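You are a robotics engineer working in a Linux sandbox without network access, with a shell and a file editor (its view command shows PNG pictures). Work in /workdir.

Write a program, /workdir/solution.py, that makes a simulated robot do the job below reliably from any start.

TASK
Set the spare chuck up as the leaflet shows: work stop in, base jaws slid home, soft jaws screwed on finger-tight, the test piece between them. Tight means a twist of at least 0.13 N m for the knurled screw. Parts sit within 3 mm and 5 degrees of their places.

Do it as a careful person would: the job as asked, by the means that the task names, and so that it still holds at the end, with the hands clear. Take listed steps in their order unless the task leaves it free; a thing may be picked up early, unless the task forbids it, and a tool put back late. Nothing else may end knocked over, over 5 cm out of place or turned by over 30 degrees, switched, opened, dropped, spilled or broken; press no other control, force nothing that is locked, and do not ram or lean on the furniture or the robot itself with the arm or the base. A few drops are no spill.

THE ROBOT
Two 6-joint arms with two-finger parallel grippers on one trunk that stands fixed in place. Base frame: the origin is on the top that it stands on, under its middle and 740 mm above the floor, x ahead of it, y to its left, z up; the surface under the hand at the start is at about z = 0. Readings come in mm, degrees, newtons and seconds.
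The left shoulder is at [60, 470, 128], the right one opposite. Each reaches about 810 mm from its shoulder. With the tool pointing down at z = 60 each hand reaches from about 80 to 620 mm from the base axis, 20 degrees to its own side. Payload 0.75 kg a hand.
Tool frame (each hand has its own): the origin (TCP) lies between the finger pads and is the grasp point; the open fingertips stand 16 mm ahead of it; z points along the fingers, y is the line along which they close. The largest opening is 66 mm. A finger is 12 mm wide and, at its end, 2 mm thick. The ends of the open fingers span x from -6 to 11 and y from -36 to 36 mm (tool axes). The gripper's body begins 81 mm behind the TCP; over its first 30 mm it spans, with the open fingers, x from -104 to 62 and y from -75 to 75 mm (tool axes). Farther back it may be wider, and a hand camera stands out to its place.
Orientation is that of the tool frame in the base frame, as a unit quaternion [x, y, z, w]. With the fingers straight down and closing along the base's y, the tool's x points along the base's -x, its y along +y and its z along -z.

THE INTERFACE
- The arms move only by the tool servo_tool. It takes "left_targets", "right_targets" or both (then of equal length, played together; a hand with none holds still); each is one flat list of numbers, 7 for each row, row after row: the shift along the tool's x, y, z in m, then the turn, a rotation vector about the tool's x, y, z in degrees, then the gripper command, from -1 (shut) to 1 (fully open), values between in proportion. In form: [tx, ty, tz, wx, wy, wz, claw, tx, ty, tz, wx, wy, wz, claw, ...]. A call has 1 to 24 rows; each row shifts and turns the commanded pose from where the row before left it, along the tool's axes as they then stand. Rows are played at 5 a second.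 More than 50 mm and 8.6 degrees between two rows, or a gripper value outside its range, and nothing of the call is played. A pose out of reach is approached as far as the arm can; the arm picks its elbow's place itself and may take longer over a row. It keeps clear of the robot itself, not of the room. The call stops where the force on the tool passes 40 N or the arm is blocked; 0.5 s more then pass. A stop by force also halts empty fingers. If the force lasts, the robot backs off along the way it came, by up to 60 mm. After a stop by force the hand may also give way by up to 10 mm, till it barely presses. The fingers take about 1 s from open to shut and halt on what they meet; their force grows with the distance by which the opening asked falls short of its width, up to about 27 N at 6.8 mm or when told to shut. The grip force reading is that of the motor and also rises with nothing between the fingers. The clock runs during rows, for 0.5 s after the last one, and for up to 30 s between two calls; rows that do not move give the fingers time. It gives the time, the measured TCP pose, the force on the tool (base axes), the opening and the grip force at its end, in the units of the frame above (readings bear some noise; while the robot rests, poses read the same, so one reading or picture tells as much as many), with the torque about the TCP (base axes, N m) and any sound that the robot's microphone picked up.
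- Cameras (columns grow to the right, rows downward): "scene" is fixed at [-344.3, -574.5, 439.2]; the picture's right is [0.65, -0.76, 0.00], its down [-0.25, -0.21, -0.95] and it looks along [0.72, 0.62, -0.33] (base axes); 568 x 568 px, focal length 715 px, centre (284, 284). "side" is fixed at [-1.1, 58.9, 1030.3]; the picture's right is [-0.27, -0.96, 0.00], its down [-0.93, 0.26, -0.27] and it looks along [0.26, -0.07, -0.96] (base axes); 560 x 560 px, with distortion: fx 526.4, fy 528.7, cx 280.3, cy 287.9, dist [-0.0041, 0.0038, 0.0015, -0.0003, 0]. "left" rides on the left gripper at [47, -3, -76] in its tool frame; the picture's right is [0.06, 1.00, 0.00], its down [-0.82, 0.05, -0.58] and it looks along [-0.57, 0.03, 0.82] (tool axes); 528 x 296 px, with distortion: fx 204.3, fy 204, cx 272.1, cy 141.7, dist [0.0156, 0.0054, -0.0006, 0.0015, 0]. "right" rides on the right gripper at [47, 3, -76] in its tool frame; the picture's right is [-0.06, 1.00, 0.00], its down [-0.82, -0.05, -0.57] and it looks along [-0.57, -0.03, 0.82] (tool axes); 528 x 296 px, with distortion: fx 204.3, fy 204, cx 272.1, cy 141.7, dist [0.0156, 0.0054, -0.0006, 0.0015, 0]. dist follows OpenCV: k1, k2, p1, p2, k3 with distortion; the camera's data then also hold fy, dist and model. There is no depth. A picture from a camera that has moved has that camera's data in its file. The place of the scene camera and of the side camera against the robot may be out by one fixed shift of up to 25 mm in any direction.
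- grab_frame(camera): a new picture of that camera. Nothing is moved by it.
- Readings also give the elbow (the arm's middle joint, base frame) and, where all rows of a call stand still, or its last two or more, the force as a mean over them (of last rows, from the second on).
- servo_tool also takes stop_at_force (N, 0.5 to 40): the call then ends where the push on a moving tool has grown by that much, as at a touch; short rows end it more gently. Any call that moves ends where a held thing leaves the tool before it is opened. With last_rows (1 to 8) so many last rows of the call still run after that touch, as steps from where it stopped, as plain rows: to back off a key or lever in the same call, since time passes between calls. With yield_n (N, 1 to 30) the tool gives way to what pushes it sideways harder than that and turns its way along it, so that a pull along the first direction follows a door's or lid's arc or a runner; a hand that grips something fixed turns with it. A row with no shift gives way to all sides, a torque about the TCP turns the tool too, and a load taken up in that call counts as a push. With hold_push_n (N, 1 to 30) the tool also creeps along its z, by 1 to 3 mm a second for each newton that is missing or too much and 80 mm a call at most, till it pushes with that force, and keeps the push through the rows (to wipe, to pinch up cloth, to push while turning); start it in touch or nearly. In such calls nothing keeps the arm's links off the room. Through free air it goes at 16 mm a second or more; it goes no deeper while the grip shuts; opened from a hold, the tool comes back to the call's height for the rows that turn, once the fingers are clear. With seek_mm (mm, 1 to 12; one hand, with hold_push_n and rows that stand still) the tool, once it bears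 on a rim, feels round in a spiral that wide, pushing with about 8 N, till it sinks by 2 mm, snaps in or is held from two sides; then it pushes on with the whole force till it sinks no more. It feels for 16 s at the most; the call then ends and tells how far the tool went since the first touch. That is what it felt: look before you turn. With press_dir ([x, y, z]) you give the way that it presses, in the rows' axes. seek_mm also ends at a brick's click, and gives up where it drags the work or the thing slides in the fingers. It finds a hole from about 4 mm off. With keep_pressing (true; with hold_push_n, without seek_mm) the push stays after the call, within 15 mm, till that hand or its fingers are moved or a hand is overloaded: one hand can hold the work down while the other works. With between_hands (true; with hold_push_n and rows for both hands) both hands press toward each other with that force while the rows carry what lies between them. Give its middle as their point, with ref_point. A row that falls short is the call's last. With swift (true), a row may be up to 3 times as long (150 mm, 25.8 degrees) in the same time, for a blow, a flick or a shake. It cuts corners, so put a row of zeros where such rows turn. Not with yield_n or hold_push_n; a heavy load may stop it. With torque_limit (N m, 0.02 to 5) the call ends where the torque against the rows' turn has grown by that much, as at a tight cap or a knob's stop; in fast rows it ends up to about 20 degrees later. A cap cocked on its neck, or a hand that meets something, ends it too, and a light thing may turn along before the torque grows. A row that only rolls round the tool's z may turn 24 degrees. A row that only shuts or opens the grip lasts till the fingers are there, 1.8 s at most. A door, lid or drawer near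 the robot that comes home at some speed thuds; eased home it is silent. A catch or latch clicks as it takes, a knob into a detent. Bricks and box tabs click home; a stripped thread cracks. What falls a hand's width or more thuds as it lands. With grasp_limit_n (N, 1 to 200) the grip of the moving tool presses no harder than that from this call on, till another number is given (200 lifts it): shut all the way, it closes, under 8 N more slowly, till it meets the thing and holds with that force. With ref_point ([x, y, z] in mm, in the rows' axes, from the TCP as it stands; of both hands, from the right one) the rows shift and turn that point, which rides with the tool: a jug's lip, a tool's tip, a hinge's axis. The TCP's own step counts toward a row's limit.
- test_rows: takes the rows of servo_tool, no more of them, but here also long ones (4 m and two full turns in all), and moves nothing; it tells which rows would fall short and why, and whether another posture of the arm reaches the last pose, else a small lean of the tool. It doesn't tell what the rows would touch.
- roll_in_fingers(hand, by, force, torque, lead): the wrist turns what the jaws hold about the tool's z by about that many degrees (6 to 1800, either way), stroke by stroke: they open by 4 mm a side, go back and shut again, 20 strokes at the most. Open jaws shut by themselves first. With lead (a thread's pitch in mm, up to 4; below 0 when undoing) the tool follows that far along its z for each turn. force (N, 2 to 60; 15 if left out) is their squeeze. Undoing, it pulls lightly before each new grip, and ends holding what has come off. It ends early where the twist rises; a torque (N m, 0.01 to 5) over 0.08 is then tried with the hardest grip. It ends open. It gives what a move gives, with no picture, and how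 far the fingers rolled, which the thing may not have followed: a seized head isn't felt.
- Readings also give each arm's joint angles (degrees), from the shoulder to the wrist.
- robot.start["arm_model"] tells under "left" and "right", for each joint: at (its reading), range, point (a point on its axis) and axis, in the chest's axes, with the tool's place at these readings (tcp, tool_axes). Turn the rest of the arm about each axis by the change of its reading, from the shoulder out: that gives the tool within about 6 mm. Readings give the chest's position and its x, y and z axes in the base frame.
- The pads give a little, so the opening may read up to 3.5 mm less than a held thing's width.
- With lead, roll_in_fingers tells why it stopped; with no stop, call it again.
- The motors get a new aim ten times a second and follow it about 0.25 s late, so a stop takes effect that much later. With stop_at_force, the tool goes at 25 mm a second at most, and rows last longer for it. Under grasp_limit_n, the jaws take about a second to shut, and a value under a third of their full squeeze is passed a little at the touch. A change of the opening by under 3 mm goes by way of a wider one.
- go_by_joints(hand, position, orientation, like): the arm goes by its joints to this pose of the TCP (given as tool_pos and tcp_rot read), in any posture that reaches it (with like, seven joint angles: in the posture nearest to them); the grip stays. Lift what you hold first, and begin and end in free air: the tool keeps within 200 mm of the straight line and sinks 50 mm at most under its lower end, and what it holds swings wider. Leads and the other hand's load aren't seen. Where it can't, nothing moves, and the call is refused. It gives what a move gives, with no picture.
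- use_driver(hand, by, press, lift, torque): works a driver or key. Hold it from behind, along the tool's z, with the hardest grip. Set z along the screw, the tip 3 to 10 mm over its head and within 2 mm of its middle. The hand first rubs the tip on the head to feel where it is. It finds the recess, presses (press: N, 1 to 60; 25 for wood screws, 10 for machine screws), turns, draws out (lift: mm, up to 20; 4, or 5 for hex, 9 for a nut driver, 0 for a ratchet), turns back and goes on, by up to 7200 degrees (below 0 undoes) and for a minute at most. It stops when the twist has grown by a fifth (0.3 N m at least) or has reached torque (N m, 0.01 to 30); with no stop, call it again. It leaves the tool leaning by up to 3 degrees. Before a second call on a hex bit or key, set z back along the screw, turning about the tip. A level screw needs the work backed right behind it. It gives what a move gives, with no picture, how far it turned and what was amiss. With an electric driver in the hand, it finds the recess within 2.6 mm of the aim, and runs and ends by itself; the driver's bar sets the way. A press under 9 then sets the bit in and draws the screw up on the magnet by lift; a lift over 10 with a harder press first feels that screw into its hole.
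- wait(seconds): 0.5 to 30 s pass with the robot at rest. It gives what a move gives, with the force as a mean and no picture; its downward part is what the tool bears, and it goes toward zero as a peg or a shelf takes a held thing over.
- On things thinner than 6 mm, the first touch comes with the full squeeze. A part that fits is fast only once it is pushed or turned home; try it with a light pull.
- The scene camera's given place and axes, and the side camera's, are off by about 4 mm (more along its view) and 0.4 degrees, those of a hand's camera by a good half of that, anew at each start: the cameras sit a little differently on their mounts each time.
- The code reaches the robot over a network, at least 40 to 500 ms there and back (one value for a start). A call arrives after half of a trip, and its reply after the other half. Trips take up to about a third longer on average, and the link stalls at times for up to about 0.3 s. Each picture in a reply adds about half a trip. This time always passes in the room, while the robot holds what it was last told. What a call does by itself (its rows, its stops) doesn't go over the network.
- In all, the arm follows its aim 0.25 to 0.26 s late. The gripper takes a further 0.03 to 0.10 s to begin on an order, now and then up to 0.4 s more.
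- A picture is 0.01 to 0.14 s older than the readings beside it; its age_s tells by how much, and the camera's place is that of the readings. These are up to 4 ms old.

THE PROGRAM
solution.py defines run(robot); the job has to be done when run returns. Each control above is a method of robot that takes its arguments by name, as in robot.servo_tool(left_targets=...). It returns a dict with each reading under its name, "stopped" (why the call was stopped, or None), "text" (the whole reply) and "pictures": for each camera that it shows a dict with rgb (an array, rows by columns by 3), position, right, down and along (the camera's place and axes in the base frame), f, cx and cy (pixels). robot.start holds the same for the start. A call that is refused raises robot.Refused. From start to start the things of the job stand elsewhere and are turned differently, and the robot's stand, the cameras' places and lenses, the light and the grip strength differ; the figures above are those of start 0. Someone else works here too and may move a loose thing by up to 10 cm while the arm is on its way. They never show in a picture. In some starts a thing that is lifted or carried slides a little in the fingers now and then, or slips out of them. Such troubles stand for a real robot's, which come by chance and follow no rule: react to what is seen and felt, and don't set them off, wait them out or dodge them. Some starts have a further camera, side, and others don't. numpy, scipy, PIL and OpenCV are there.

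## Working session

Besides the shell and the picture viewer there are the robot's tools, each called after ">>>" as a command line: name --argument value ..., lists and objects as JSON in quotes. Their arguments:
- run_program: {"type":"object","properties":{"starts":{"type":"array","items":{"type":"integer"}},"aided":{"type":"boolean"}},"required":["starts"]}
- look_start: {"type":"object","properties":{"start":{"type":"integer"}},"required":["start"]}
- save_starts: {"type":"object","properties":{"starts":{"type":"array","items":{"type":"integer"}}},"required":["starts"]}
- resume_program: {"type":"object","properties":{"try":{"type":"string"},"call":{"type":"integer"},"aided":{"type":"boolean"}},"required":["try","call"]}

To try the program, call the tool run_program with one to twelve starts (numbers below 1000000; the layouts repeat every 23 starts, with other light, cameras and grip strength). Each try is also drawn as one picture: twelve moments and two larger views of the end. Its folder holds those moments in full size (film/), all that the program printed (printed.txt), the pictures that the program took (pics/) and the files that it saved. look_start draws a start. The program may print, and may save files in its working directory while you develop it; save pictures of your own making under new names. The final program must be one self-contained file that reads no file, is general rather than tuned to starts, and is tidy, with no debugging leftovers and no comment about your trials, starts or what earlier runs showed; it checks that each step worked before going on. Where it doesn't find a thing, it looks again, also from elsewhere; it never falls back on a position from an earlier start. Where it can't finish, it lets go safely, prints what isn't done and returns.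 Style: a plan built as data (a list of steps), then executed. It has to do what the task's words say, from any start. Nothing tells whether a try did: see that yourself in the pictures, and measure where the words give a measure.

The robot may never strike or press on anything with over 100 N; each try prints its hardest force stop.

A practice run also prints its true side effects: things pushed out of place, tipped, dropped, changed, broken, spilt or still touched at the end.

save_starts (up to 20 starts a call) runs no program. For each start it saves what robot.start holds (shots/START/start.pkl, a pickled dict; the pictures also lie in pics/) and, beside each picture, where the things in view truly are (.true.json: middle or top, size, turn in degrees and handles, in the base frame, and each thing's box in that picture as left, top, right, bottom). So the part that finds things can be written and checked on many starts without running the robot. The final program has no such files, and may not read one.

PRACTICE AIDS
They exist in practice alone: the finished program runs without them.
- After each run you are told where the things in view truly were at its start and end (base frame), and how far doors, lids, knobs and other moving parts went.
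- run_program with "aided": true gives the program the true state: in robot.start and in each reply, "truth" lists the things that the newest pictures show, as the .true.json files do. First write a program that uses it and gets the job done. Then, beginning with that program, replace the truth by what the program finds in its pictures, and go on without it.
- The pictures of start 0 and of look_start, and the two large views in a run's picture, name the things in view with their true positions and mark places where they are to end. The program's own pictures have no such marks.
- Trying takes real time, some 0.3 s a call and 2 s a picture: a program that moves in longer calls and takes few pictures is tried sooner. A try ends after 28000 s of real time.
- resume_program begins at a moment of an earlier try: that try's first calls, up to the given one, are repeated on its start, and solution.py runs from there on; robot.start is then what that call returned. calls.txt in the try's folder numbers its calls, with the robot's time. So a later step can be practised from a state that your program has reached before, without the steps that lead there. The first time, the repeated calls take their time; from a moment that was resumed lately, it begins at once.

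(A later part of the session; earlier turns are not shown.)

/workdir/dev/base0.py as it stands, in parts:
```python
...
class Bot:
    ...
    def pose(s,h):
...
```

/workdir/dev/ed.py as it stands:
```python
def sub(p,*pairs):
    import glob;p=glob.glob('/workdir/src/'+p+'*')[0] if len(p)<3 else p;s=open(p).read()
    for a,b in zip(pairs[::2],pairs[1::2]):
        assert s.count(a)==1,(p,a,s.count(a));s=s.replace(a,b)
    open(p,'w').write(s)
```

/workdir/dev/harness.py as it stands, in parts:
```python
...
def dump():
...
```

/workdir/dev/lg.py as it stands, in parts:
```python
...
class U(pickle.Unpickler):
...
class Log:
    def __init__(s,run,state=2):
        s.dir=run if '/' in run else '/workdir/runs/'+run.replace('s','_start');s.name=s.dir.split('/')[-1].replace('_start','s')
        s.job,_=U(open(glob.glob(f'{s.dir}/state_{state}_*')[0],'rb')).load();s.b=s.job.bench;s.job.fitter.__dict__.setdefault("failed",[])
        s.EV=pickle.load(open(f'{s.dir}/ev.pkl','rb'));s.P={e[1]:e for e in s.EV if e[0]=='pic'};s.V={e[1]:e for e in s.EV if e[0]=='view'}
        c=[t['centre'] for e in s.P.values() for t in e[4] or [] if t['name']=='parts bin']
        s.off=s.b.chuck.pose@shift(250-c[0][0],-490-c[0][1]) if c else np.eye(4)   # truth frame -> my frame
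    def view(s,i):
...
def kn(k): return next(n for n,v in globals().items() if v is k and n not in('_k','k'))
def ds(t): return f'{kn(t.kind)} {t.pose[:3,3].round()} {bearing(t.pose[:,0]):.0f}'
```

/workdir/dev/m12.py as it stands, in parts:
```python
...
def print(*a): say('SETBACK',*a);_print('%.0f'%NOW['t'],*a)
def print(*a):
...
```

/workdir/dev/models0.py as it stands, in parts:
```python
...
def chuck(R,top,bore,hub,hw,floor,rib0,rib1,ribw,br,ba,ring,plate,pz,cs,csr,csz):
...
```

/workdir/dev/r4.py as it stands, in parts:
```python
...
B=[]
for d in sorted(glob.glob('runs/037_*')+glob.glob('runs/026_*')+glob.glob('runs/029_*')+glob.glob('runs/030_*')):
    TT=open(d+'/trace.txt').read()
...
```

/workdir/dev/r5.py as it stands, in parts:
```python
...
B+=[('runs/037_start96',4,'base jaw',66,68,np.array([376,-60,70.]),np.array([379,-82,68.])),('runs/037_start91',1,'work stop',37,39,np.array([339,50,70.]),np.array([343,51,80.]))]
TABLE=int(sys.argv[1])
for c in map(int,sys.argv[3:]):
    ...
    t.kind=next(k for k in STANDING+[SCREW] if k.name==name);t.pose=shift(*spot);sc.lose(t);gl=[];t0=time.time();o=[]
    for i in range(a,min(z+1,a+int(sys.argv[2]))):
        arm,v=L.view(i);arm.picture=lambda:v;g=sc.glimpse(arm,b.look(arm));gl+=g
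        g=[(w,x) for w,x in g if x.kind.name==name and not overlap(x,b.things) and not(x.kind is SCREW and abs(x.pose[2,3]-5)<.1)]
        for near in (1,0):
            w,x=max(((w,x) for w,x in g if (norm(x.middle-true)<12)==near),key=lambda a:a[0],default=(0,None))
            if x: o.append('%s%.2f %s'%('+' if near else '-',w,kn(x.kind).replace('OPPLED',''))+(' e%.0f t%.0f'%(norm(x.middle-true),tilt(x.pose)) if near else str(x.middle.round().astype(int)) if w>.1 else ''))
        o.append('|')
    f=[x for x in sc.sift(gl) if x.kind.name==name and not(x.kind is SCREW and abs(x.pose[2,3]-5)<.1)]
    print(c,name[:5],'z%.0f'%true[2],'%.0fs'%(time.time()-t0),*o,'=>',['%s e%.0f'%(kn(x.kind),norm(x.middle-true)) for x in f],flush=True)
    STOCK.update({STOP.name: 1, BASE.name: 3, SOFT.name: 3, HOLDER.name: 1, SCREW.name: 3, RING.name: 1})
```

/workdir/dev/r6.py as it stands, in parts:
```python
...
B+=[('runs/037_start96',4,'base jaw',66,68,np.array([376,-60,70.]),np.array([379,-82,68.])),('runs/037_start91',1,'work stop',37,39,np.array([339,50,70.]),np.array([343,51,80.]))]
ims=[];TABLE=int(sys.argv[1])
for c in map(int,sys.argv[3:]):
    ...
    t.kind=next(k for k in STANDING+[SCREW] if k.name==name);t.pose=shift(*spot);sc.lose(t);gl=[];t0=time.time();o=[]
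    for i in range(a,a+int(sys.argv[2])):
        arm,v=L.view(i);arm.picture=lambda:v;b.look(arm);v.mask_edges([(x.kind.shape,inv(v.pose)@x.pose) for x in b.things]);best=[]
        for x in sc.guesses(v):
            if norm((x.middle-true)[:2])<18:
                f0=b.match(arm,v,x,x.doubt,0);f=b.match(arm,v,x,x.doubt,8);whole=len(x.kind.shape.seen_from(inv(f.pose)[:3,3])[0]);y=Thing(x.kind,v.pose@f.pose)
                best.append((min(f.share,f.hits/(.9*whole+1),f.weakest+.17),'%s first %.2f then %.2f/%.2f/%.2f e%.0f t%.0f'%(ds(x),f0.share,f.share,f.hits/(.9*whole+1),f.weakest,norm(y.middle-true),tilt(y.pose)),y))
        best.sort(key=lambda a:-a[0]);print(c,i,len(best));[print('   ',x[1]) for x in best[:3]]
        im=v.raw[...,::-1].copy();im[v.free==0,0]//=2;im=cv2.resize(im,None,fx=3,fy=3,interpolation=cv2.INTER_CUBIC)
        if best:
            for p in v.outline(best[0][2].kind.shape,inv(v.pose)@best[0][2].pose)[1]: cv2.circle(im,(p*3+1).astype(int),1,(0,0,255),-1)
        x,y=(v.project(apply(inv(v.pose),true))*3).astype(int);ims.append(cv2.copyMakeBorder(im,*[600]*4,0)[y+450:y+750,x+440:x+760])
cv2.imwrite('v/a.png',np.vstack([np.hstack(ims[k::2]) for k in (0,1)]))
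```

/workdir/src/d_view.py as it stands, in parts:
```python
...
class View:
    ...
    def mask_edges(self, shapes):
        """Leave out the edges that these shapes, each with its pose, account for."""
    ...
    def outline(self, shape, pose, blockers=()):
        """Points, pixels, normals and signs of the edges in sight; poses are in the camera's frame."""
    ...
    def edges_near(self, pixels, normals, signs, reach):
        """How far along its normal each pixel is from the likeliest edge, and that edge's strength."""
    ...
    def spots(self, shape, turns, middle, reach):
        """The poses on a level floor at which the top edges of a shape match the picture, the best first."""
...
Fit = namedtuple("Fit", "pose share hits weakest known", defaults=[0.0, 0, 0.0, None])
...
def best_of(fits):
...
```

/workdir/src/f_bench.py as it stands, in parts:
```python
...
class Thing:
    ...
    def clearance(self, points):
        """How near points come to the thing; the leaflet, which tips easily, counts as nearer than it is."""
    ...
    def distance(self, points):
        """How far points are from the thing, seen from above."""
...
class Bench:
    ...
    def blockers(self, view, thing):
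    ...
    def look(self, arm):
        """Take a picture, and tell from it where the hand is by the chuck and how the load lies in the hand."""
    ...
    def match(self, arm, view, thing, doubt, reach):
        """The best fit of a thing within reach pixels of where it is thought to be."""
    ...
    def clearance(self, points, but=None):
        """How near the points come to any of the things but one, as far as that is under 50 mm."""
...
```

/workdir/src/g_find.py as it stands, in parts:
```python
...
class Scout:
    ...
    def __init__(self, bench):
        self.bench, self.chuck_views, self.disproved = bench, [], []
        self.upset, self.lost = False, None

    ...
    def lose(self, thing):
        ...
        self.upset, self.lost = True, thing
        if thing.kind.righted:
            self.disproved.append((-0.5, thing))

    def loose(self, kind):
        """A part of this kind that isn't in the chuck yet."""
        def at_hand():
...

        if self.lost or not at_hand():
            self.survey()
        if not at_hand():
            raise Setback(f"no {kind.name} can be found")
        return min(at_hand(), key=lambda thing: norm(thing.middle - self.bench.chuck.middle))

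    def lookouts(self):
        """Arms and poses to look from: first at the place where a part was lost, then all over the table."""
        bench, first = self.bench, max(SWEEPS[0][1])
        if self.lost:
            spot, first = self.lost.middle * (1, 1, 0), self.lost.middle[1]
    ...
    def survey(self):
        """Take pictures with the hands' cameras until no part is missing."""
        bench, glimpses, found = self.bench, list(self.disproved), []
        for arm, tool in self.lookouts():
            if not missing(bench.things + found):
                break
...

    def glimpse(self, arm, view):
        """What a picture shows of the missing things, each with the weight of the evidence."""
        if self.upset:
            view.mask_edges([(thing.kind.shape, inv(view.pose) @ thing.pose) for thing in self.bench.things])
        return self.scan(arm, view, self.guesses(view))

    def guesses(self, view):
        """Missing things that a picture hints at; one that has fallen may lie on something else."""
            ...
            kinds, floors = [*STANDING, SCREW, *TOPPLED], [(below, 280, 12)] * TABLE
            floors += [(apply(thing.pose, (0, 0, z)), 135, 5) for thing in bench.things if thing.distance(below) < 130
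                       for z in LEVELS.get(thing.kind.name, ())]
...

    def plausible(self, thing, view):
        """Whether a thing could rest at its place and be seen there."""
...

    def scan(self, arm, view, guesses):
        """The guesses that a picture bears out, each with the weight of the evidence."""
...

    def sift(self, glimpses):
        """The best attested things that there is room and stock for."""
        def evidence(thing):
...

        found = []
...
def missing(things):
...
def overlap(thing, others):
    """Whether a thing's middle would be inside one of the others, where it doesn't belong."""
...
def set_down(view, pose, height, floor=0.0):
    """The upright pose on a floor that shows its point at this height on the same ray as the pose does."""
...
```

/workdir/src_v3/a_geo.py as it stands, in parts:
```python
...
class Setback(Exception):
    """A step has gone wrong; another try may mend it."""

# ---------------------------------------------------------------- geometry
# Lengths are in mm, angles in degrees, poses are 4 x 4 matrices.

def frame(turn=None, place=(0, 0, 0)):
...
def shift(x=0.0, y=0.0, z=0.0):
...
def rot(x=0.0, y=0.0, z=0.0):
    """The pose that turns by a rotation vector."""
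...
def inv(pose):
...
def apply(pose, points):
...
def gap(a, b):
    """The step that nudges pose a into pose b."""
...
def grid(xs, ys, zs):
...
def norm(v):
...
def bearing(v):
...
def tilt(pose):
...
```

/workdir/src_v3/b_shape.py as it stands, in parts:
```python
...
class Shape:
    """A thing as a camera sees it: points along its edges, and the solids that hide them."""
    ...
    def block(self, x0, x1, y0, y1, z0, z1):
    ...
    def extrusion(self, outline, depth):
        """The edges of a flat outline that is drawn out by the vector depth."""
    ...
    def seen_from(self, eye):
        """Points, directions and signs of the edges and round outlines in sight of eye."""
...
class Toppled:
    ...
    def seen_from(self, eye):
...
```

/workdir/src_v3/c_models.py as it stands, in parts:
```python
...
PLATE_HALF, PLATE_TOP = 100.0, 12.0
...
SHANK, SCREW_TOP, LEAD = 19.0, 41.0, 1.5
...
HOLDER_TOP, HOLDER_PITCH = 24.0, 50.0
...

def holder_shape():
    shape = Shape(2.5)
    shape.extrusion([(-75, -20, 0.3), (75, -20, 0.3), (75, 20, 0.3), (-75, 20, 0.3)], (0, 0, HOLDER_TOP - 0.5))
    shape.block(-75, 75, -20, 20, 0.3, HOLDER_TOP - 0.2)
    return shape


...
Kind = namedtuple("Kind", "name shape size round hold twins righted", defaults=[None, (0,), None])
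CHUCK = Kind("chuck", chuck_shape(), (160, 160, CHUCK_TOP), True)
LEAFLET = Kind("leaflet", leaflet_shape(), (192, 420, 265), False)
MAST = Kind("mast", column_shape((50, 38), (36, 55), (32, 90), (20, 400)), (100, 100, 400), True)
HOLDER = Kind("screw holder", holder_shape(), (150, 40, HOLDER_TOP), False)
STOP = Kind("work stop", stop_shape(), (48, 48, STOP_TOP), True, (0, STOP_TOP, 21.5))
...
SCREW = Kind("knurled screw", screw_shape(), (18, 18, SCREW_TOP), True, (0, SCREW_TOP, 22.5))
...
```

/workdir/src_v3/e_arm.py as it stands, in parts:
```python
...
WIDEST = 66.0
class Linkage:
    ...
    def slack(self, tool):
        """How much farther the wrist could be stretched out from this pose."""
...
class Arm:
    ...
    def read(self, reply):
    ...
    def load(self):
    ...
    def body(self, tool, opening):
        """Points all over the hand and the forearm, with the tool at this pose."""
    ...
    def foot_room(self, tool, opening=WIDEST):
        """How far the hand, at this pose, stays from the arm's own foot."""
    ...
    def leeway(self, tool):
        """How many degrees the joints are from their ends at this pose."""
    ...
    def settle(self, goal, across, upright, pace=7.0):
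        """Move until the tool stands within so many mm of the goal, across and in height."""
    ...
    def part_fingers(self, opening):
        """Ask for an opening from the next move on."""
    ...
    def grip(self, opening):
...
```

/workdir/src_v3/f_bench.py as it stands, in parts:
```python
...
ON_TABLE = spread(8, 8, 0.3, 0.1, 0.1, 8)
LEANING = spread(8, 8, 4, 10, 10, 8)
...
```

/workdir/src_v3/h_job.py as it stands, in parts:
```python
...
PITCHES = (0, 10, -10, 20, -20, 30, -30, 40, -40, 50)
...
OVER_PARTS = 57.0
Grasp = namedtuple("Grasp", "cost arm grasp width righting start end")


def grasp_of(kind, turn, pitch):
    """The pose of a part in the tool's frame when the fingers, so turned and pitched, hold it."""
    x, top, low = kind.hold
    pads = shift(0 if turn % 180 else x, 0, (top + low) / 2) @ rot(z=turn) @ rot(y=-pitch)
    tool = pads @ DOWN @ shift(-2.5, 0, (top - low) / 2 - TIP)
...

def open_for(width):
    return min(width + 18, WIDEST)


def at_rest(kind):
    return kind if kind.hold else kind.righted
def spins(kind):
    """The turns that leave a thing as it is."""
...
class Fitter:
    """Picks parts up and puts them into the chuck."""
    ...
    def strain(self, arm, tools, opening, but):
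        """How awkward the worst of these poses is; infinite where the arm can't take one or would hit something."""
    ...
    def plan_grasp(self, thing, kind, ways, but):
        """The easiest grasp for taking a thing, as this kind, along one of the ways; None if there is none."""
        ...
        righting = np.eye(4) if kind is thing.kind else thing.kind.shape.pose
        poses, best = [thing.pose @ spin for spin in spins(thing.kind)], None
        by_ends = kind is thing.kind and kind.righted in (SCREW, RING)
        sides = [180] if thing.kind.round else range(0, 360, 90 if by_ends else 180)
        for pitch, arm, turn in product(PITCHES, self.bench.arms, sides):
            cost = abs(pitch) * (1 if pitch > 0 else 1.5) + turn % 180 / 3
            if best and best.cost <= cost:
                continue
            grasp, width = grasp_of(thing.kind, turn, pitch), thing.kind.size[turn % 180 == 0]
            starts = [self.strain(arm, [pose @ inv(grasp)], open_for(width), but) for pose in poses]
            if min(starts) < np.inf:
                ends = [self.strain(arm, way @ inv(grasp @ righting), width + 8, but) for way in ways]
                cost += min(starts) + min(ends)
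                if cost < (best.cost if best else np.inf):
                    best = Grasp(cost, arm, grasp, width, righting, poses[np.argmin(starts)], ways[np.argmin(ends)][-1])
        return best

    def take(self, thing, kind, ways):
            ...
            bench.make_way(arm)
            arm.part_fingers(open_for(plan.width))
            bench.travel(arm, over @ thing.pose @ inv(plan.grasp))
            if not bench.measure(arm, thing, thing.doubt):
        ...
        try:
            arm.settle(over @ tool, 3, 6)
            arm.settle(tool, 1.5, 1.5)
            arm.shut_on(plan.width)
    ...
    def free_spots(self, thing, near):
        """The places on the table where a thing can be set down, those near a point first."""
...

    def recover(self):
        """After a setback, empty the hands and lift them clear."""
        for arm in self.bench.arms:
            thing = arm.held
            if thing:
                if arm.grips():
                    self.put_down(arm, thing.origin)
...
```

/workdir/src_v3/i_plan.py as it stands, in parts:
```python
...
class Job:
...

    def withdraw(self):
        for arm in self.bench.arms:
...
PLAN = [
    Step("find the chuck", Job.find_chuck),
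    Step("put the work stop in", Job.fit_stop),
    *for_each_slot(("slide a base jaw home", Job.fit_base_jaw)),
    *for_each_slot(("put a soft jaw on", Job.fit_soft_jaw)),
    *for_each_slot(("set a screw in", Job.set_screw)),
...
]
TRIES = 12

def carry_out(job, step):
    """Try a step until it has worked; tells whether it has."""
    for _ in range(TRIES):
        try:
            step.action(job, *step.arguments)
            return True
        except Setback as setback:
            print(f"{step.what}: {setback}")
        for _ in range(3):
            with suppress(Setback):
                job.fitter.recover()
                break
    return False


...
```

View /workdir/v/a.png

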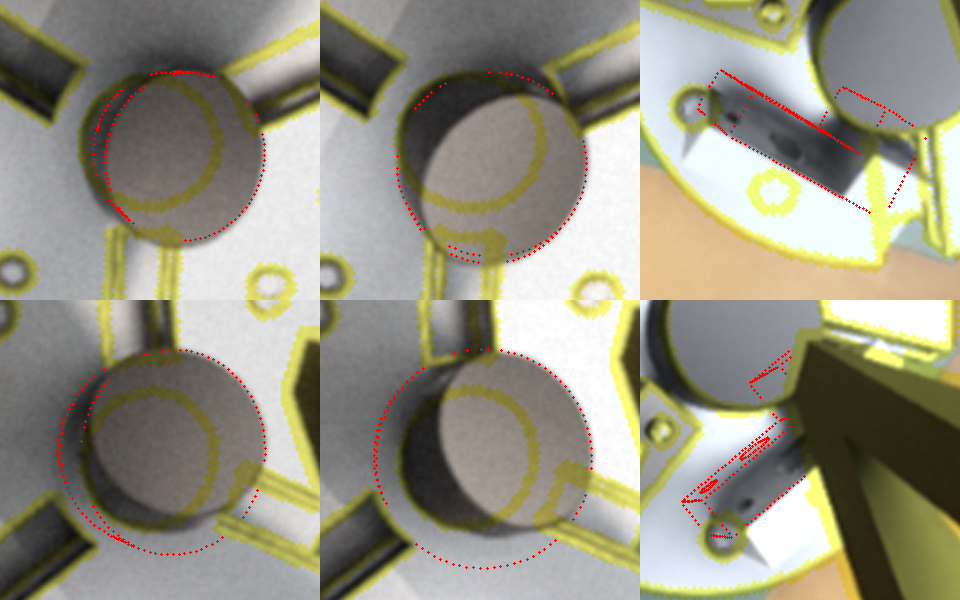

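```bash
cd /workdir && python3 - <<'EOF'
s=open('dev/r5.py').read()
i=s.index("    for i in range(a,min")
open('dev/r7.py','w').write(s[:i]+'''    for i in range(a,a+int(sys.argv[2])):
        arm,v=L.view(i);arm.picture=lambda:v;b.look(arm)
        for mask in (0,1):
            if mask: v.mask_edges([(x.kind.shape,inv(v.pose)@x.pose) for x in b.things])
            o=[]
            for k in (TOPPLED7,TOPPLED8):
                x=Thing(k,shift(*true[:2],70)@rot(z=169),LEANING);f=b.match(arm,v,x,x.doubt,8);whole=len(k.shape.seen_from(inv(f.pose)[:3,3])[0])
                sp=[p for p in v.spots(k.shape,range(0,360,6),apply(b.chuck.pose,(0,0,70)),135) if sc.plausible(Thing(k,p),v)]
                o.append('%s %.2f/%.2f/%.2f'%(ds(Thing(k,v.pose@f.pose)),f.share,f.hits/(.9*whole+1),f.weakest)+' rank '+str([(j,round(bearing(p[:,0]))) for j,p in enumerate(sp) if norm(p[:2,3]-true[:2])<10]))
            print(i,mask,*o)
print(TOPPLED7.shape.pose@TOPPLED7.shape.shape.pose)
''')
EOF
python3 dev/r7.py 0 5 23
```

```text
280 0 TOPPLED7 [257.   8.  69.] 170 0.64/0.55/0.56 rank [(8, 174)] TOPPLED8 [255.  -2.  72.] 166 0.40/0.37/0.13 rank [(11, 156)]
280 1 TOPPLED7 [257.   8.  69.] 170 0.67/0.43/0.59 rank [] TOPPLED8 [255.   9.  74.] 168 0.35/0.28/0.22 rank [(9, 156)]
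281 0 TOPPLED7 [257.   8.  70.] 169 0.62/0.28/0.48 rank [] TOPPLED8 [256.   8.  72.] 170 0.54/0.20/0.27 rank []
281 1 TOPPLED7 [257.   8.  70.] 169 0.66/0.25/0.50 rank [] TOPPLED8 [257.   7.  70.] 168 0.46/0.14/0.12 rank [(8, 162)]
282 0 TOPPLED7 [258.   7.  69.] 170 0.58/0.50/0.51 rank [(6, 150)] TOPPLED8 [253.   1.  76.] 165 0.50/0.50/0.11 rank [(10, 162)]
282 1 TOPPLED7 [258.   7.  69.] 170 0.61/0.40/0.53 rank [] TOPPLED8 [259.  11.  65.] 169 0.46/0.28/0.28 rank [(9, 156)]
283 0 TOPPLED7 [258.   7.  68.] 170 0.67/0.60/0.60 rank [(1, 168)] TOPPLED8 [258.   5.  63.] 170 0.50/0.43/0.46 rank [(2, 174)]
283 1 TOPPLED7 [258.   6.  68.] 171 0.68/0.46/0.61 rank [(4, 168)] TOPPLED8 [259.   6.  62.] 170 0.61/0.41/0.40 rank [(5, 174)]
284 0 TOPPLED7 [257.   5.  68.] 170 0.67/0.57/0.55 rank [(4, 168)] TOPPLED8 [256.   5.  69.] 170 0.65/0.55/0.55 rank [(9, -12)]
284 1 TOPPLED7 [257.   6.  69.] 171 0.62/0.29/0.47 rank [(7, 168)] TOPPLED8 [256.   4.  68.] 170 0.59/0.28/0.47 rank [(7, 180)]
[[ 1.  -0.   0.   0. ]
 [ 0.   0.  -1.  15. ]
 [ 0.   1.   0.  12.1]
 [ 0.   0.   0.   1. ]]
```

```bash
cd /workdir && python3 - <<'EOF'
p='src/g_find.py';s=open(p).read()
i=s.index('    def scan(self, arm, view, guesses):');j=s.index('    def sift(')
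s=s[:i]+'''    def weigh(self, arm, view, thing, reach=0):
        """Fit a guess to a picture; gives the weight of the evidence for it, and the guess."""
        fit = self.bench.match(arm, view, thing, thing.doubt, reach)
        whole = len(thing.kind.shape.seen_from(inv(fit.pose)[:3, 3])[0])
        in_sight, least = (0.9, 0.42) if thing.doubt is ON_TABLE else (0.65, 0.5)
        floor, thing.pose = thing.pose[2, 3], view.pose @ fit.pose
        if thing.doubt is ON_TABLE:
            thing.pose = set_down(view, thing.pose, thing.kind.size[2], floor)
        return min(fit.share, fit.hits / (in_sight * whole + 1), fit.weakest + 0.17) - least, thing

'''+s[j:]
open(p,'w').write(s)
exec(open('dev/ed.py').read())
sub('g','''        return self.scan(arm, view, self.guesses(view))
''','''        glimpses = sorted((self.weigh(arm, view, thing) for thing in self.guesses(view)), key=lambda one: -one[0])
        if self.upset:
            glimpses[:10] = [self.weigh(arm, view, thing, 8) for _, thing in glimpses[:10]]
        glimpses += [self.weigh(arm, view, Thing(SCREW, thing.pose @ shift(k * HOLDER_PITCH, 0, HOLDER_TOP - SHANK)))
                     for weight, thing in glimpses if thing.kind is HOLDER and weight > 0 for k in (-1, 0, 1)]
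        return [(weight, thing) for weight, thing in glimpses if weight > 0]
''','135, 5) for','135, 8) for')
EOF
(python3 dev/r5.py 0 3 10 31 43 46 70 47 15 48 > v/o1 2>&1 & (python3 dev/r5.py 0 5 23; python3 dev/r5.py 0 3 52 58 65 71 35 54 44) > v/o2 2>&1; wait); cat v/o1 v/o2
```

```text
10 work  z80 41s +0.21 STOP e6 t19 -0.12 STOP_LYING[362 118  91] | +0.25 STOP e6 t19 -0.10 STOP_LYING | +0.19 STOP e2 t27 -0.15 STOP[337  61  98] | => ['STOP e6']
31 knurl z102 20s +0.40 SCREW e1 t0 -0.02 SCREW | +0.46 SCREW e2 t1 -0.16 T11[126  42 122] | +0.44 SCREW e1 t1 -0.14 T11[127  40 119] | => ['SCREW e2']
43 soft  z97 53s +0.43 SOFT e1 t1 -0.22 T10[338 -16  81] | +0.41 SOFT e1 t1 -0.17 T10[237 -42  28] | +0.42 SOFT e2 t0 -0.27 T10[338 -16  80] | => ['SOFT e1']
46 knurl z105 16s +0.27 SCREW_LYING e2 t1 -0.03 SCREW_LYING | +0.19 SCREW_LYING e2 t3 -0.01 SCREW_LYING | +0.25 SCREW_LYING e1 t2 -0.09 T11 | => ['SCREW_LYING e2']
70 base  z68 34s +0.30 BASE e2 t3 -0.09 BASE | +0.29 BASE e2 t3 -0.07 T6 | +0.24 BASE e2 t3 -0.02 T6 | => ['BASE e2']
47 work  z17 25s -0.01 T4 | | => []
15 soft  z12 18s -0.25 T10[387 139  27] | => ['TOPPLED10 e204']
48 base  z10 32s -0.15 BASE_ON_END[251  24 109] | -0.14 BASE_ON_END[250  25 108] | -0.12 BASE[267  95  43] | => ['BASE_ON_END e249']
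23 soft  z82 86s -0.19 T10[195 105  69] | -0.23 SOFT_ON_END[192 -20  38] | -0.23 T10[198  94  90] | +0.13 T7 e3 t3 -0.04 T7 | -0.24 T10[216 141  39] | => ['TOPPLED10 e104']
52 work  z87 27s +0.24 STOP e1 t2 -0.23 STOP_LYING[278  79  73] | +0.30 STOP e1 t4 -0.12 T4[199  39 118] | => ['STOP e1']
58 knurl z79 17s +0.25 SCREW_LYING e10 t23 -0.01 SCREW | +0.24 SCREW_LYING e4 t11 -0.20 SCREW[166 -68  39] | | => ['SCREW_LYING e4']
65 soft  z101 51s +0.39 SOFT e1 t8 -0.17 T7[172 196 100] | +0.35 SOFT e1 t8 -0.26 T10[249 198  25] | +0.31 SOFT e1 t8 -0.29 T10[224 199  87] | => ['SOFT e1']
71 work  z80 43s +0.20 STOP e3 t27 -0.07 T4 | +0.28 STOP e3 t28 -0.14 STOP_LYING[323 115 118] | +0.18 STOP e4 t27 -0.04 T4 | => ['STOP e3']
35 base  z10 39s -0.04 BASE | | | => []
54 base  z10 30s -0.08 T6 | -0.03 T6 | -0.11 T6[309  79  31] | => []
44 knurl z9 18s -0.04 SCREW_LYING | -0.02 SCREW | | => []
```

```bash
cd /workdir && python3 - <<'EOF'
s=open('dev/r5.py').read()
i=s.index("    for i in range(a,min")
open('dev/r8.py','w').write(s[:i].replace("TABLE=int","ims=[];TABLE=int")+'''    for i in range(a,min(z+1,a+int(sys.argv[2]))):
        arm,v=L.view(i);arm.picture=lambda:v;g=sc.glimpse(arm,b.look(arm))
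        g=[(w,x) for w,x in g if x.kind.name==name and not overlap(x,b.things) and not(x.kind is SCREW and abs(x.pose[2,3]-5)<.1)]
        for near in (1,0):
            w,x=max(((w,x) for w,x in g if (norm(x.middle-true)<12 if near else norm(x.middle-true)>35)),key=lambda a:a[0],default=(0,None))
            if w<.1: continue
            P=inv(v.pose)@x.pose;pts,px,nn,sg=v.outline(x.kind.shape,P,b.blockers(v,x));off,st=v.edges_near(px,nn,sg,1.5);hit=(st>0)&(abs(off)<.7);whole=len(x.kind.shape.seen_from(inv(P)[:3,3])[0])
            print('+' if near else '-',c,i,kn(x.kind),'w%.2f shown %.2f hit %.2f str %s strong %.2f dist %.0f t%.0f'%(w,len(px)/whole,hit.mean(),np.percentile(st[hit],(25,50,75)).round(),(hit&(st>6)).mean(),norm(P[:3,3]),tilt(x.pose)))
            if not near:
                im=cv2.resize(v.raw[...,::-1],None,fx=2,fy=2,interpolation=cv2.INTER_CUBIC)
                for p,h in zip(px,hit): cv2.circle(im,(p*2+.5).astype(int),0,(0,0,255) if h else (255,0,0),-1)
                X,Y=(px.mean(0)*2).astype(int);ims.append(cv2.copyMakeBorder(im,*[600]*4,0)[Y+510:Y+690,X+500:X+700])
pickle.dump(ims,open('v/ims%s.pkl'%sys.argv[3],'wb'))
''')
EOF
(python3 dev/r8.py 0 2 10 43 46 15 48 58 > v/o1 2>&1 & (python3 dev/r8.py 0 4 23;python3 dev/r8.py 0 1 52 65 71) > v/o2 2>&1; wait); sort v/o1 v/o2; python3 -c "
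import pickle,cv2,numpy as np
I=sum([pickle.load(open('v/ims%d.pkl'%k,'rb')) for k in (10,23,52)],[])
while len(I)%5: I.append(I[0]*0)
cv2.imwrite('v/a.png',np.vstack([np.hstack(I[i:i+5]) for i in range(0,len(I),5)]))"
```

```text
+ 10 27 STOP w0.21 shown 0.55 hit 0.81 str [21. 60. 71.] strong 0.81 dist 196 t19
+ 10 28 STOP w0.25 shown 0.62 hit 0.76 str [30. 58. 65.] strong 0.75 dist 194 t19
+ 23 283 TOPPLED7 w0.13 shown 0.61 hit 0.67 str [ 18.  70. 108.] strong 0.61 dist 242 t3
+ 43 89 SOFT w0.43 shown 0.73 hit 0.93 str [ 53.  67. 105.] strong 0.93 dist 165 t1
+ 43 90 SOFT w0.41 shown 0.74 hit 0.91 str [ 49.  61. 101.] strong 0.91 dist 170 t1
+ 46 160 SCREW_LYING w0.27 shown 0.69 hit 0.73 str [32. 49. 63.] strong 0.73 dist 157 t1
+ 46 161 SCREW_LYING w0.19 shown 0.74 hit 0.65 str [34. 53. 63.] strong 0.65 dist 161 t3
+ 52 17 STOP w0.24 shown 0.58 hit 0.83 str [ 49.  65. 101.] strong 0.83 dist 189 t2
+ 58 96 SCREW_LYING w0.25 shown 0.72 hit 0.65 str [32. 56. 66.] strong 0.65 dist 186 t23
+ 58 97 SCREW_LYING w0.24 shown 0.71 hit 0.73 str [29. 65. 82.] strong 0.73 dist 196 t11
+ 65 83 SOFT w0.39 shown 0.67 hit 0.89 str [37. 46. 81.] strong 0.89 dist 168 t8
+ 71 37 STOP w0.20 shown 0.65 hit 0.71 str [44. 59. 72.] strong 0.69 dist 185 t27
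- 10 27 STOP_LYING w0.12 shown 0.68 hit 0.72 str [13. 21. 25.] strong 0.70 dist 189 t3
- 15 145 TOPPLED10 w0.25 shown 0.77 hit 0.77 str [12. 19. 30.] strong 0.73 dist 240 t28
- 23 280 TOPPLED10 w0.19 shown 0.87 hit 0.67 str [12. 15. 18.] strong 0.66 dist 190 t8
- 23 281 SOFT_ON_END w0.23 shown 0.62 hit 0.80 str [23. 28. 29.] strong 0.80 dist 259 t8
- 23 282 TOPPLED10 w0.23 shown 0.69 hit 0.73 str [13. 14. 16.] strong 0.72 dist 169 t10
- 43 89 TOPPLED10 w0.18 shown 1.00 hit 0.68 str [17. 18. 20.] strong 0.65 dist 235 t3
- 43 90 TOPPLED10 w0.17 shown 1.00 hit 0.67 str [16. 18. 21.] strong 0.66 dist 239 t3
- 48 29 BASE_ON_END w0.15 shown 0.95 hit 0.78 str [13. 14. 16.] strong 0.70 dist 179 t5
- 48 30 BASE_ON_END w0.14 shown 0.94 hit 0.78 str [12. 14. 16.] strong 0.71 dist 180 t10
- 52 17 STOP_LYING w0.23 shown 0.65 hit 0.74 str [28. 34. 41.] strong 0.71 dist 204 t4
- 58 97 SCREW w0.20 shown 0.75 hit 0.70 str [57. 69. 74.] strong 0.70 dist 264 t25
- 65 83 TOPPLED7 w0.17 shown 0.84 hit 0.75 str [15. 21. 28.] strong 0.71 dist 155 t1
```

View /workdir/v/a.png

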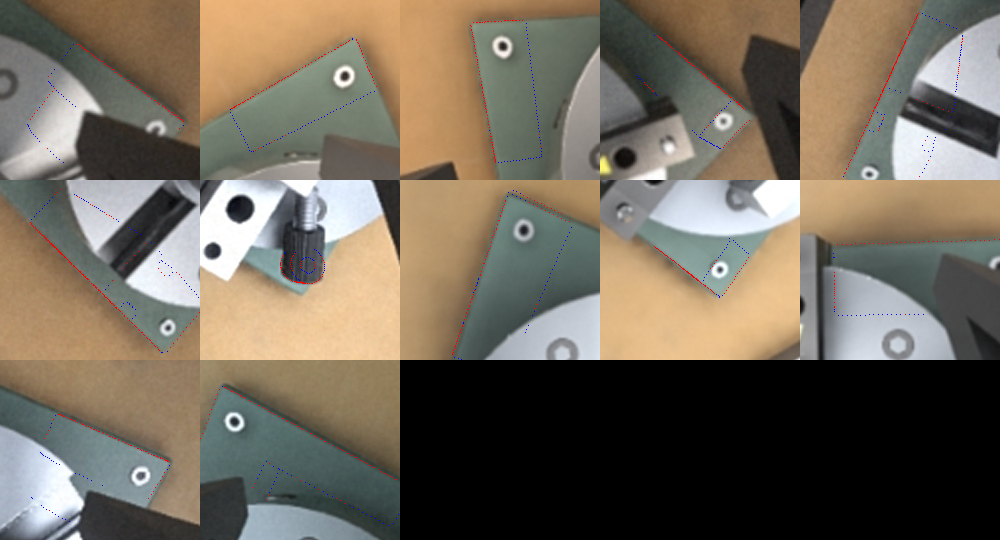

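```bash
cd /workdir && python3 - <<'EOF'
exec(open('dev/ed.py').read())
sub('c','''def holder_shape():
    shape = Shape(2.5)
    shape.extrusion([(-75, -20, 0.3), (75, -20, 0.3), (75, 20, 0.3), (-75, 20, 0.3)], (0, 0, HOLDER_TOP - 0.5))
    shape.block(-75, 75, -20, 20, 0.3, HOLDER_TOP - 0.2)
    return shape
''','''def box_shape(x, y, top):
    shape = Shape(2.5)
    shape.extrusion([(-x, -y, 0.3), (x, -y, 0.3), (x, y, 0.3), (-x, y, 0.3)], (0, 0, top - 0.5))
    shape.block(-x, x, -y, y, 0.3, top - 0.2)
    return shape
''','holder_shape(), (150','box_shape(75, 20, HOLDER_TOP), (150',
'''LEAFLET = Kind(''','''PLATE_EDGES = box_shape(PLATE_HALF + 1, PLATE_HALF + 1, PLATE_TOP)
LEAFLET = Kind(''')
sub('g','''            view.mask_edges([(thing.kind.shape, inv(view.pose) @ thing.pose) for thing in self.bench.things])
''','''            view.mask_edges([(PLATE_EDGES, inv(view.pose) @ self.bench.chuck.pose)]
                            + [(thing.kind.shape, inv(view.pose) @ thing.pose) for thing in self.bench.things])
''')
sub('c','box_shape(PLATE_HALF + 1, PLATE_HALF + 1, PLATE_TOP)','box_shape(PLATE_HALF + 1.1, PLATE_HALF + 1.1, PLATE_TOP)')
EOF
(python3 dev/r5.py 0 2 10 43 46 15 48 > v/o1 2>&1 & (python3 dev/r5.py 0 5 23; python3 dev/r5.py 0 2 52 58 65) > v/o2 2>&1; wait); cat v/o1 v/o2
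```

```text
10 work  z80 28s +0.21 STOP e6 t19 -0.12 STOP_LYING[362 118  91] | +0.25 STOP e6 t19 -0.10 STOP_LYING | => ['STOP e6']
43 soft  z97 36s +0.43 SOFT e1 t1 -0.29 T10[264 -42  90] | +0.41 SOFT e1 t1 -0.13 T10[346 -42  34] | => ['SOFT e1']
46 knurl z105 11s +0.27 SCREW_LYING e2 t1 | +0.19 SCREW_LYING e2 t3 -0.16 T11[373 -43  22] | => ['SCREW_LYING e2']
15 soft  z12 18s -0.07 T10 | => []
48 base  z10 22s -0.15 BASE_ON_END[251  24 109] | -0.14 BASE_ON_END[250  25 108] | => ['BASE_ON_END e249']
23 soft  z82 86s -0.19 T10[195 105  69] | -0.23 SOFT_ON_END[192 -20  38] | -0.23 T10[198  94  90] | +0.13 T7 e3 t3 -0.04 T7 | -0.26 T10[328 134  75] | => ['TOPPLED10 e104']
52 work  z87 28s +0.24 STOP e1 t2 -0.23 STOP_LYING[278  79  73] | +0.30 STOP e1 t4 -0.12 T4[199  39 118] | => ['STOP e1']
58 knurl z79 12s +0.25 SCREW_LYING e10 t23 -0.01 SCREW | +0.24 SCREW_LYING e4 t11 -0.20 SCREW[166 -68  39] | => ['SCREW_LYING e4']
65 soft  z101 33s +0.39 SOFT e1 t8 -0.01 T10 | +0.35 SOFT e1 t8 -0.09 T10 | => ['SOFT e1']
```

```bash
cd /workdir && cat > dev/r9.py <<'EOF'
exec(open('/workdir/dev/lg.py').read())
for k in 'abd':
    job,step,found=U(open(f'v/case_{k}.bin','rb')).load();b=job.bench;f=job.fitter;t=found[0]
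    print(k,ds(t),'near',[(ds(o),round(float(o.distance(t.middle)))) for o in b.things if o is not t and o.distance(t.middle)<110])
    for arm in b.arms:
      for turn in (0,180):
        o=[]
        for pitch in sorted(PITCHES):
            tool=t.pose@inv(grasp_of(t.kind,turn,pitch));op=open_for(t.kind.size[1]);s=f.strain(arm,[tool],op,t);pts=arm.body(tool,op)
            o.append('%.0f'%s if s<np.inf else 'far' if arm.built.slack(tool)<0 else 'jnt' if arm.leeway(tool)<2 else 'foot' if arm.foot_room(tool,op)<-4 else 'low' if pts[:,2].min()<1 else 'hit%.0f'%b.clearance(pts,t))
        print('  ',arm.side,turn,*o)
    print('  spots',[tuple(map(int,s)) for s in f.free_spots(t,t.middle)[:8]])
EOF
python3 dev/r9.py
```

```text
a TOPPLED6 [290. 281.   0.] 13 near [('RING [390. 321.   0.] -0', 81), ('BASE [300. 327.   0.] 53', 16)]
   left 0 hit-8 hit-8 hit-8 hit-9 hit-6 hit-8 hit-8 hit-9 hit-8 hit-8
   left 180 hit-8 hit-8 hit-7 hit-6 hit-6 hit-7 hit-8 hit-7 hit-8 hit-9
   right 0 far far far far far far far far far far
   right 180 far far far far far far far far far far
  spots [(280, 225), (230, 275), (330, 225), (230, 225), (280, 175), (180, 275), (230, 375), (330, 175)]
b TOPPLED6 [248. -88.   0.] 54 near [('SOFT [216. -54.   0.] -1', 22), ('SOFT [ 311. -128.    0.] -4', 41), ('SOFT [ 299. -195.    0.] 8', 101)]
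   left 0 hit-4 hit-9 hit-5 hit-3 hit-2 far far far far far
   left 180 far far far far far hit-3 hit-2 hit-3 hit-4 hit-4
   right 0 hit-4 hit-9 hit-5 hit-3 hit-2 hit-2 hit-2 hit-2 jnt jnt
   right 180 jnt hit-4 hit-3 hit-4 hit-3 hit-3 hit-2 hit-3 hit-4 hit-4
  spots [(230, -125), (180, -125), (180, -175), (130, -75), (130, -125), (130, -25), (130, -175), (180, -225)]
d SOFT [269. -25.  69.] 178 near [('CHUCK [329.   3.   0.] 1', -14), ('STOP [329.   3.  52.] 1', 42), ('BASE [270.   3.  48.] -179', 18), ('BASE [358.  55.  49.] 61', 88)]
   left 0 hit-7 hit-7 hit-7 hit-6 hit-5 hit-5 hit-5 far far far
   left 180 far far far hit-7 hit-5 hit-5 hit-5 hit-5 hit-6 hit-7
   right 0 hit-7 hit-7 hit-7 hit-6 hit-5 hit-5 hit-5 hit-6 hit-7 hit-7
   right 180 hit-7 hit-7 hit-7 hit-7 hit-5 hit-5 hit-5 hit-5 hit-6 hit-7
  spots [(180, -25), (180, 25), (180, -75), (230, -125), (180, 75), (180, -125), (130, -25), (130, 25)]
```

```bash
cd /workdir && python3 - <<'EOF'
exec(open('dev/ed.py').read())
sub('c','box_shape(PLATE_HALF + 1.1, PLATE_HALF + 1.1, PLATE_TOP)','box_shape(PLATE_HALF + 1.1, PLATE_HALF + 1.1, PLATE_TOP + 1.3)')
sub('h','''"cost arm grasp width righting start end")''','''"cost arm grasp width opening righting start end")''',
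'''def grasp_of(kind, turn, pitch):
    """The pose of a part in the tool's frame when the fingers, so turned and pitched, hold it."""
    x, top, low = kind.hold
''','''def holds(kind):
    """The usual hold and those for a part that is hemmed in, each with how much wider the fingers open for it."""
    x, top, low = kind.hold
    yield kind.hold, 18
    for up, along in product((0, 12), (0, -10, 10)):
        pads = grid(x + along, np.array([-1, 1]) * (kind.size[1] / 2 - 0.5), low + up + 5)
        if up == along == 0 or max(kind.shape.clearance(pad[None]) for pad in pads) < 0.5:
            yield (x + along, top + up, low + up), 8


def grasp_of(hold, turn, pitch):
    """The pose of a part in the tool's frame when the fingers, so turned and pitched, hold it."""
    x, top, low = hold
''','''def open_for(width):
    return min(width + 18, WIDEST)


''','',
'''        for pitch, arm, turn in product(PITCHES, self.bench.arms, sides):
            cost = abs(pitch) * (1 if pitch > 0 else 1.5) + turn % 180 / 3
            if best and best.cost <= cost:
                continue
            grasp, width = grasp_of(thing.kind, turn, pitch), thing.kind.size[turn % 180 == 0]
            starts = [self.strain(arm, [pose @ inv(grasp)], open_for(width), but) for pose in poses]
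            if min(starts) < np.inf:
                ends = [self.strain(arm, way @ inv(grasp @ righting), width + 8, but) for way in ways]
                cost += min(starts) + min(ends)
                if cost < (best.cost if best else np.inf):
                    best = Grasp(cost, arm, grasp, width, righting, poses[np.argmin(starts)], ways[np.argmin(ends)][-1])
        return best
''','''        for (hold, gape), pitch, arm, turn in product(holds(thing.kind), PITCHES, self.bench.arms, sides):
            cost = abs(pitch) * (1 if pitch > 0 else 1.5) + turn % 180 / 3
            if best and best.cost <= cost or fitting not in (None, (hold, gape)):
                continue
            grasp, width = grasp_of(hold, turn, pitch), thing.kind.size[turn % 180 == 0]
            opening = min(width + gape, WIDEST)
            starts = [self.strain(arm, [pose @ inv(grasp)], opening, but) for pose in poses]
            if min(starts) < np.inf:
                ends = [self.strain(arm, way @ inv(grasp @ righting), width + 8, but) for way in ways]
                fitting, cost = (hold, gape), cost + min(starts) + min(ends)
                if cost < (best.cost if best else np.inf):
                    best = Grasp(cost, arm, grasp, width, opening, righting,
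                                 poses[np.argmin(starts)], ways[np.argmin(ends)][-1])
        return best
''','''        poses, best = [thing.pose @ spin for spin in spins(thing.kind)], None
''','''        poses, best, fitting = [thing.pose @ spin for spin in spins(thing.kind)], None, None
''','''            arm.part_fingers(open_for(plan.width))
''','''            arm.part_fingers(min(plan.width + 18, WIDEST))
''','''            arm.settle(over @ tool, 3, 6)
''','''            if arm.opening > plan.opening + 3:
                arm.grip(plan.opening)
            arm.settle(over @ tool, 3, 6)
''')
sub('a','''

# ---------------------------------------------------------------- geometry''','''

class DeadEnd(Setback):
    """Another try wouldn't help."""


# ---------------------------------------------------------------- geometry''')
sub('g','''self.bench, self.chuck_views, self.disproved = bench, [], []''','''self.bench, self.chuck_views, self.losses = bench, [], []''',
'''        if thing.kind.righted:
            self.disproved.append((-0.5, thing))
''','''        self.losses.append(thing)
''','''        """A part of this kind that isn't in the chuck yet."""''','''        """A part of this kind that isn't in the chuck yet; one that has given trouble comes last."""''',
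'''        if self.lost or not at_hand():
            self.survey()
        if not at_hand():
            raise Setback(f"no {kind.name} can be found")
        return min(at_hand(), key=lambda thing: norm(thing.middle - self.bench.chuck.middle))
''','''        if self.lost or not at_hand():
            self.survey()
        if not at_hand():
            self.upset = True
            self.survey()
        if not at_hand():
            raise DeadEnd(f"no {kind.name} can be found")
        return min(at_hand(), key=lambda thing: (sum(norm(thing.middle - lost.middle) < 8 for lost in self.losses),
                                                 norm(thing.middle - self.bench.chuck.middle)))
''','''        """Take pictures with the hands' cameras until no part is missing."""
        bench, glimpses, found = self.bench, list(self.disproved), []
''','''        """Take pictures until no part is missing; a fallen part that wasn't there to take needs more evidence."""
        bench, found = self.bench, []
        glimpses = [(-0.4, lost) for lost in self.losses if lost.kind.righted or lost.doubt is LEANING]
''')
sub('i','TRIES = 12','TRIES = 10','''    for _ in range(TRIES):
        try:
            step.action(job, *step.arguments)
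            return True
        except Setback as setback:
            print(f"{step.what}: {setback}")
        for _ in range(3):
            with suppress(Setback):
                job.fitter.recover()
                break
    return False
''','''    for _ in range(TRIES):
        try:
            step.action(job, *step.arguments)
            return True
        except Setback as setback:
            print(f"{step.what}: {setback}")
            job.recover()
            if isinstance(setback, DeadEnd):
                break
    return False
''','''    def withdraw(self):''','''    def recover(self):
        for _ in range(3):
            with suppress(Setback):
                return self.fitter.recover()

    def withdraw(self):''')
s=open('dev/lg.py').read().replace('''setdefault("failed",[])''','''setdefault("failed",[]);s.job.scout.__dict__.setdefault("losses",[])''');open('dev/lg.py','w').write(s)
EOF
cat > dev/r10.py <<'EOF'
# dry run of fetch for the cached cases
exec(open('/workdir/dev/lg.py').read())
class Done(Exception): pass
def pick(s,thing,kind,ways):
    p=s.plan_grasp(thing,kind,ways,thing);print('   pick',ds(thing),'as',kn(kind),p.arm.side,'cost %.0f open +%.0f'%(p.cost,p.opening-p.width),inv(p.grasp)[:3,3],'to',p.end[:3,3])
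    if p.end[2,3]>40: raise Done
    thing.kind=kind;s.th=thing;return p.arm,p.end
Fitter.pick=pick
def pd(s,arm,pose): s.th.pose=pose
Fitter.put_down=pd
for k in 'abd':
    job,step,found=U(open(f'v/case_{k}.bin','rb')).load();job.scout.lost=None;job.scout.losses=[];t0=time.time()
    try: PLAN[step].action(job,*PLAN[step].arguments)
    except (Done,Setback) as e: print(k,repr(e),'%.0fs'%(time.time()-t0))
EOF
cat > dev/q22.py <<'EOF'
exec(open('/workdir/dev/lg.py').read())
import collections
n=0
for d in sorted(glob.glob('runs/037_*')+glob.glob('runs/026_*')+glob.glob('runs/029_*')+glob.glob('runs/030_*')):
    G=collections.defaultdict(list)
    for e in pickle.load(open(d+'/ev.pkl','rb')):
        if e[0]=='fit' and e[2]!='chuck': G[e[1]].append(e)
    for i,E in G.items():
        if len(E)!=7 or np.allclose(E[0][5],E[1][5]): continue
        a=Fit(*E[0][3]);b=best_of(Fit(*e[3]) for e in E[1:]);n+=1
        if b.share>a.share+.04 and abs(gap(a.pose,b.pose)).max()>3: print(d[5:].replace('_start','s'),i,E[0][2][:5],'%.2f/%.2f %d -> %.2f/%.2f %d'%(a.share,a.weakest,a.hits,b.share,b.weakest,b.hits),gap(a.pose,b.pose)[[0,2,3,4]].round())
print(n)
EOF
(python3 dev/r10.py > v/o1 2>&1; python3 dev/q22.py >> v/o1 2>&1) & (python3 dev/r5.py 0 5 23; python3 dev/r5.py 0 2 48 52 43) > v/o2 2>&1; wait; cat v/o1 v/o2
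```

```text
a Setback('no hand can bring the base jaw to its place') 72s
   pick TOPPLED6 [248. -88.   0.] 54 as TOPPLED6 right cost 24 open +8 [ 4.   0.  21.8] to [ 230. -125.    0.]
   pick TOPPLED6 [ 230. -125.    0.] 0 as BASE_ON_END right cost 40 open +18 [ 6.5 -0.  22.1] to [ 230. -125.    0.]
   pick BASE_ON_END [ 230. -125.    0.] 30 as BASE right cost 50 open +18 [ 3.1 -0.  42. ] to [ 230. -125.    0.]
   pick BASE [ 230. -125.    0.] 0 as BASE right cost 10 open +18 [-0.4  0.  42.8] to [318.5  57.3  48.3]
b Done() 94s
   pick SOFT [269. -25.  69.] 178 as SOFT right cost 0 open +8 [-21.5   0.   32.6] to [271.1   3.   82.1]
d Done() 1s
026s23 89 test  0.78/0.67 188 -> 0.94/0.91 236 [-7. -1.  0.  9.]
026s23 90 test  0.74/0.65 176 -> 0.94/0.89 237 [-13.   0.   0.  17.]
026s23 101 test  0.78/0.64 193 -> 0.84/0.75 204 [-1.  3.  1.  1.]
026s37 76 test  0.68/0.59 165 -> 0.83/0.72 206 [-7. -1.  0.  9.]
026s37 77 test  0.75/0.71 189 -> 0.98/0.94 245 [-4. -1. -1.  5.]
026s38 33 base  0.62/0.50 123 -> 0.73/0.66 144 [-3.  1.  0.  6.]
026s39 41 soft  0.20/0.14 39 -> 0.96/0.92 192 [ -2. -19.  -0.   4.]
026s40 25 work  0.85/0.76 118 -> 0.90/0.83 111 [-2. -0. -0.  4.]
029s39 88 test  0.81/0.70 244 -> 0.92/0.87 255 [-2.  0.  1.  4.]
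029s45 42 soft  0.34/0.22 61 -> 0.88/0.81 147 [ -1. -14.   0.   6.]
029s48 88 test  0.75/0.65 204 -> 0.97/0.94 232 [-7. -1. -0.  9.]
029s48 89 test  0.80/0.77 198 -> 0.98/0.94 245 [-3. -0. -0.  5.]
029s52 31 base  0.45/0.31 104 -> 0.67/0.60 172 [-3.  1.  0.  4.]
029s52 81 test  0.73/0.68 203 -> 0.91/0.87 224 [-5. -1. -1.  5.]
029s53 89 test  0.81/0.75 243 -> 0.94/0.90 253 [-3. -1.  1.  4.]
029s54 98 test  0.82/0.77 198 -> 0.91/0.84 224 [-2.  1.  0.  4.]
029s54 100 test  0.73/0.66 178 -> 0.83/0.77 204 [-3.  0. -0.  5.]
030s55 26 base  0.72/0.69 181 -> 0.77/0.69 177 [ 3. -2.  0. -3.]
030s55 48 base  0.40/0.36 105 -> 0.80/0.76 210 [ 3.  3. -0. -5.]
030s57 83 test  0.75/0.72 224 -> 0.90/0.84 227 [-3. -1. -0.  5.]
030s59 82 test  0.75/0.72 209 -> 0.97/0.95 226 [-7. -1.  0.  9.]
030s59 83 test  0.78/0.68 183 -> 0.98/0.95 249 [-7. -1. -0.  8.]
030s60 79 test  0.70/0.66 202 -> 0.91/0.87 211 [-8. -2. -0. 10.]
030s60 80 test  0.75/0.68 186 -> 0.97/0.92 240 [-5. -0. -0.  8.]
030s61 91 test  0.74/0.66 182 -> 0.92/0.86 226 [ 2.  1. -0. -6.]
030s65 46 soft  0.20/0.08 27 -> 0.86/0.82 153 [ -7. -20.  -0.   3.]
037s93 24 work  0.18/0.03 21 -> 0.66/0.55 81 [ 1. -5.  0. -1.]
037s93 26 work  0.50/0.43 63 -> 0.91/0.82 118 [ 0. -6. -0. -0.]
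037s94 28 work  0.76/0.69 102 -> 0.83/0.75 106 [-1. -0. -0.  4.]
037s95 23 work  0.85/0.71 116 -> 0.91/0.78 115 [-2. -0. -0.  4.]
037s96 20 work  0.73/0.60 81 -> 0.86/0.58 73 [-3.  5.  1. 15.]
037s96 39 base  0.21/0.12 15 -> 0.50/0.18 27 [-7.  4.  0. 19.]
037s96 55 base  0.27/0.18 17 -> 0.71/0.59 79 [ 4. -3.  0. -4.]
037s96 65 base  0.56/0.53 119 -> 0.63/0.37 108 [-15. -12.   0.  27.]
037s98 20 work  0.27/0.19 34 -> 0.81/0.72 121 [ 11.  11.   0. -29.]
037s98 29 base  0.32/0.16 19 -> 0.57/0.10 33 [-0. -1.  0. 20.]
037s98 30 base  0.44/0.09 25 -> 0.66/0.46 39 [ 17.   5.  -0. -18.]
037s98 47 base  0.56/0.48 151 -> 0.82/0.76 232 [ 0.  1.  5. -0.]
037s98 171 knurl 0.65/0.55 71 -> 0.78/0.74 87 [ 1. -1.  0. -4.]
916
23 soft  z82 78s -0.17 T10[205  47  85] | -0.15 T10[204  99  98] | -0.32 T10[197  94  89] | +0.13 T7 e3 t3 -0.04 T7 | -0.26 T10[328 134  75] | => ['TOPPLED10 e105']
48 base  z10 19s | -0.01 BASE | => []
52 work  z87 22s +0.24 STOP e1 t2 -0.12 STOP_LYING[229  79  80] | +0.30 STOP e1 t4 -0.11 T4[201 -11 105] | => ['STOP e7']
43 soft  z97 33s +0.43 SOFT e1 t1 -0.29 T10[264 -42  90] | +0.41 SOFT e1 t1 -0.25 T10[265 -43  97] | => ['SOFT e1']
```

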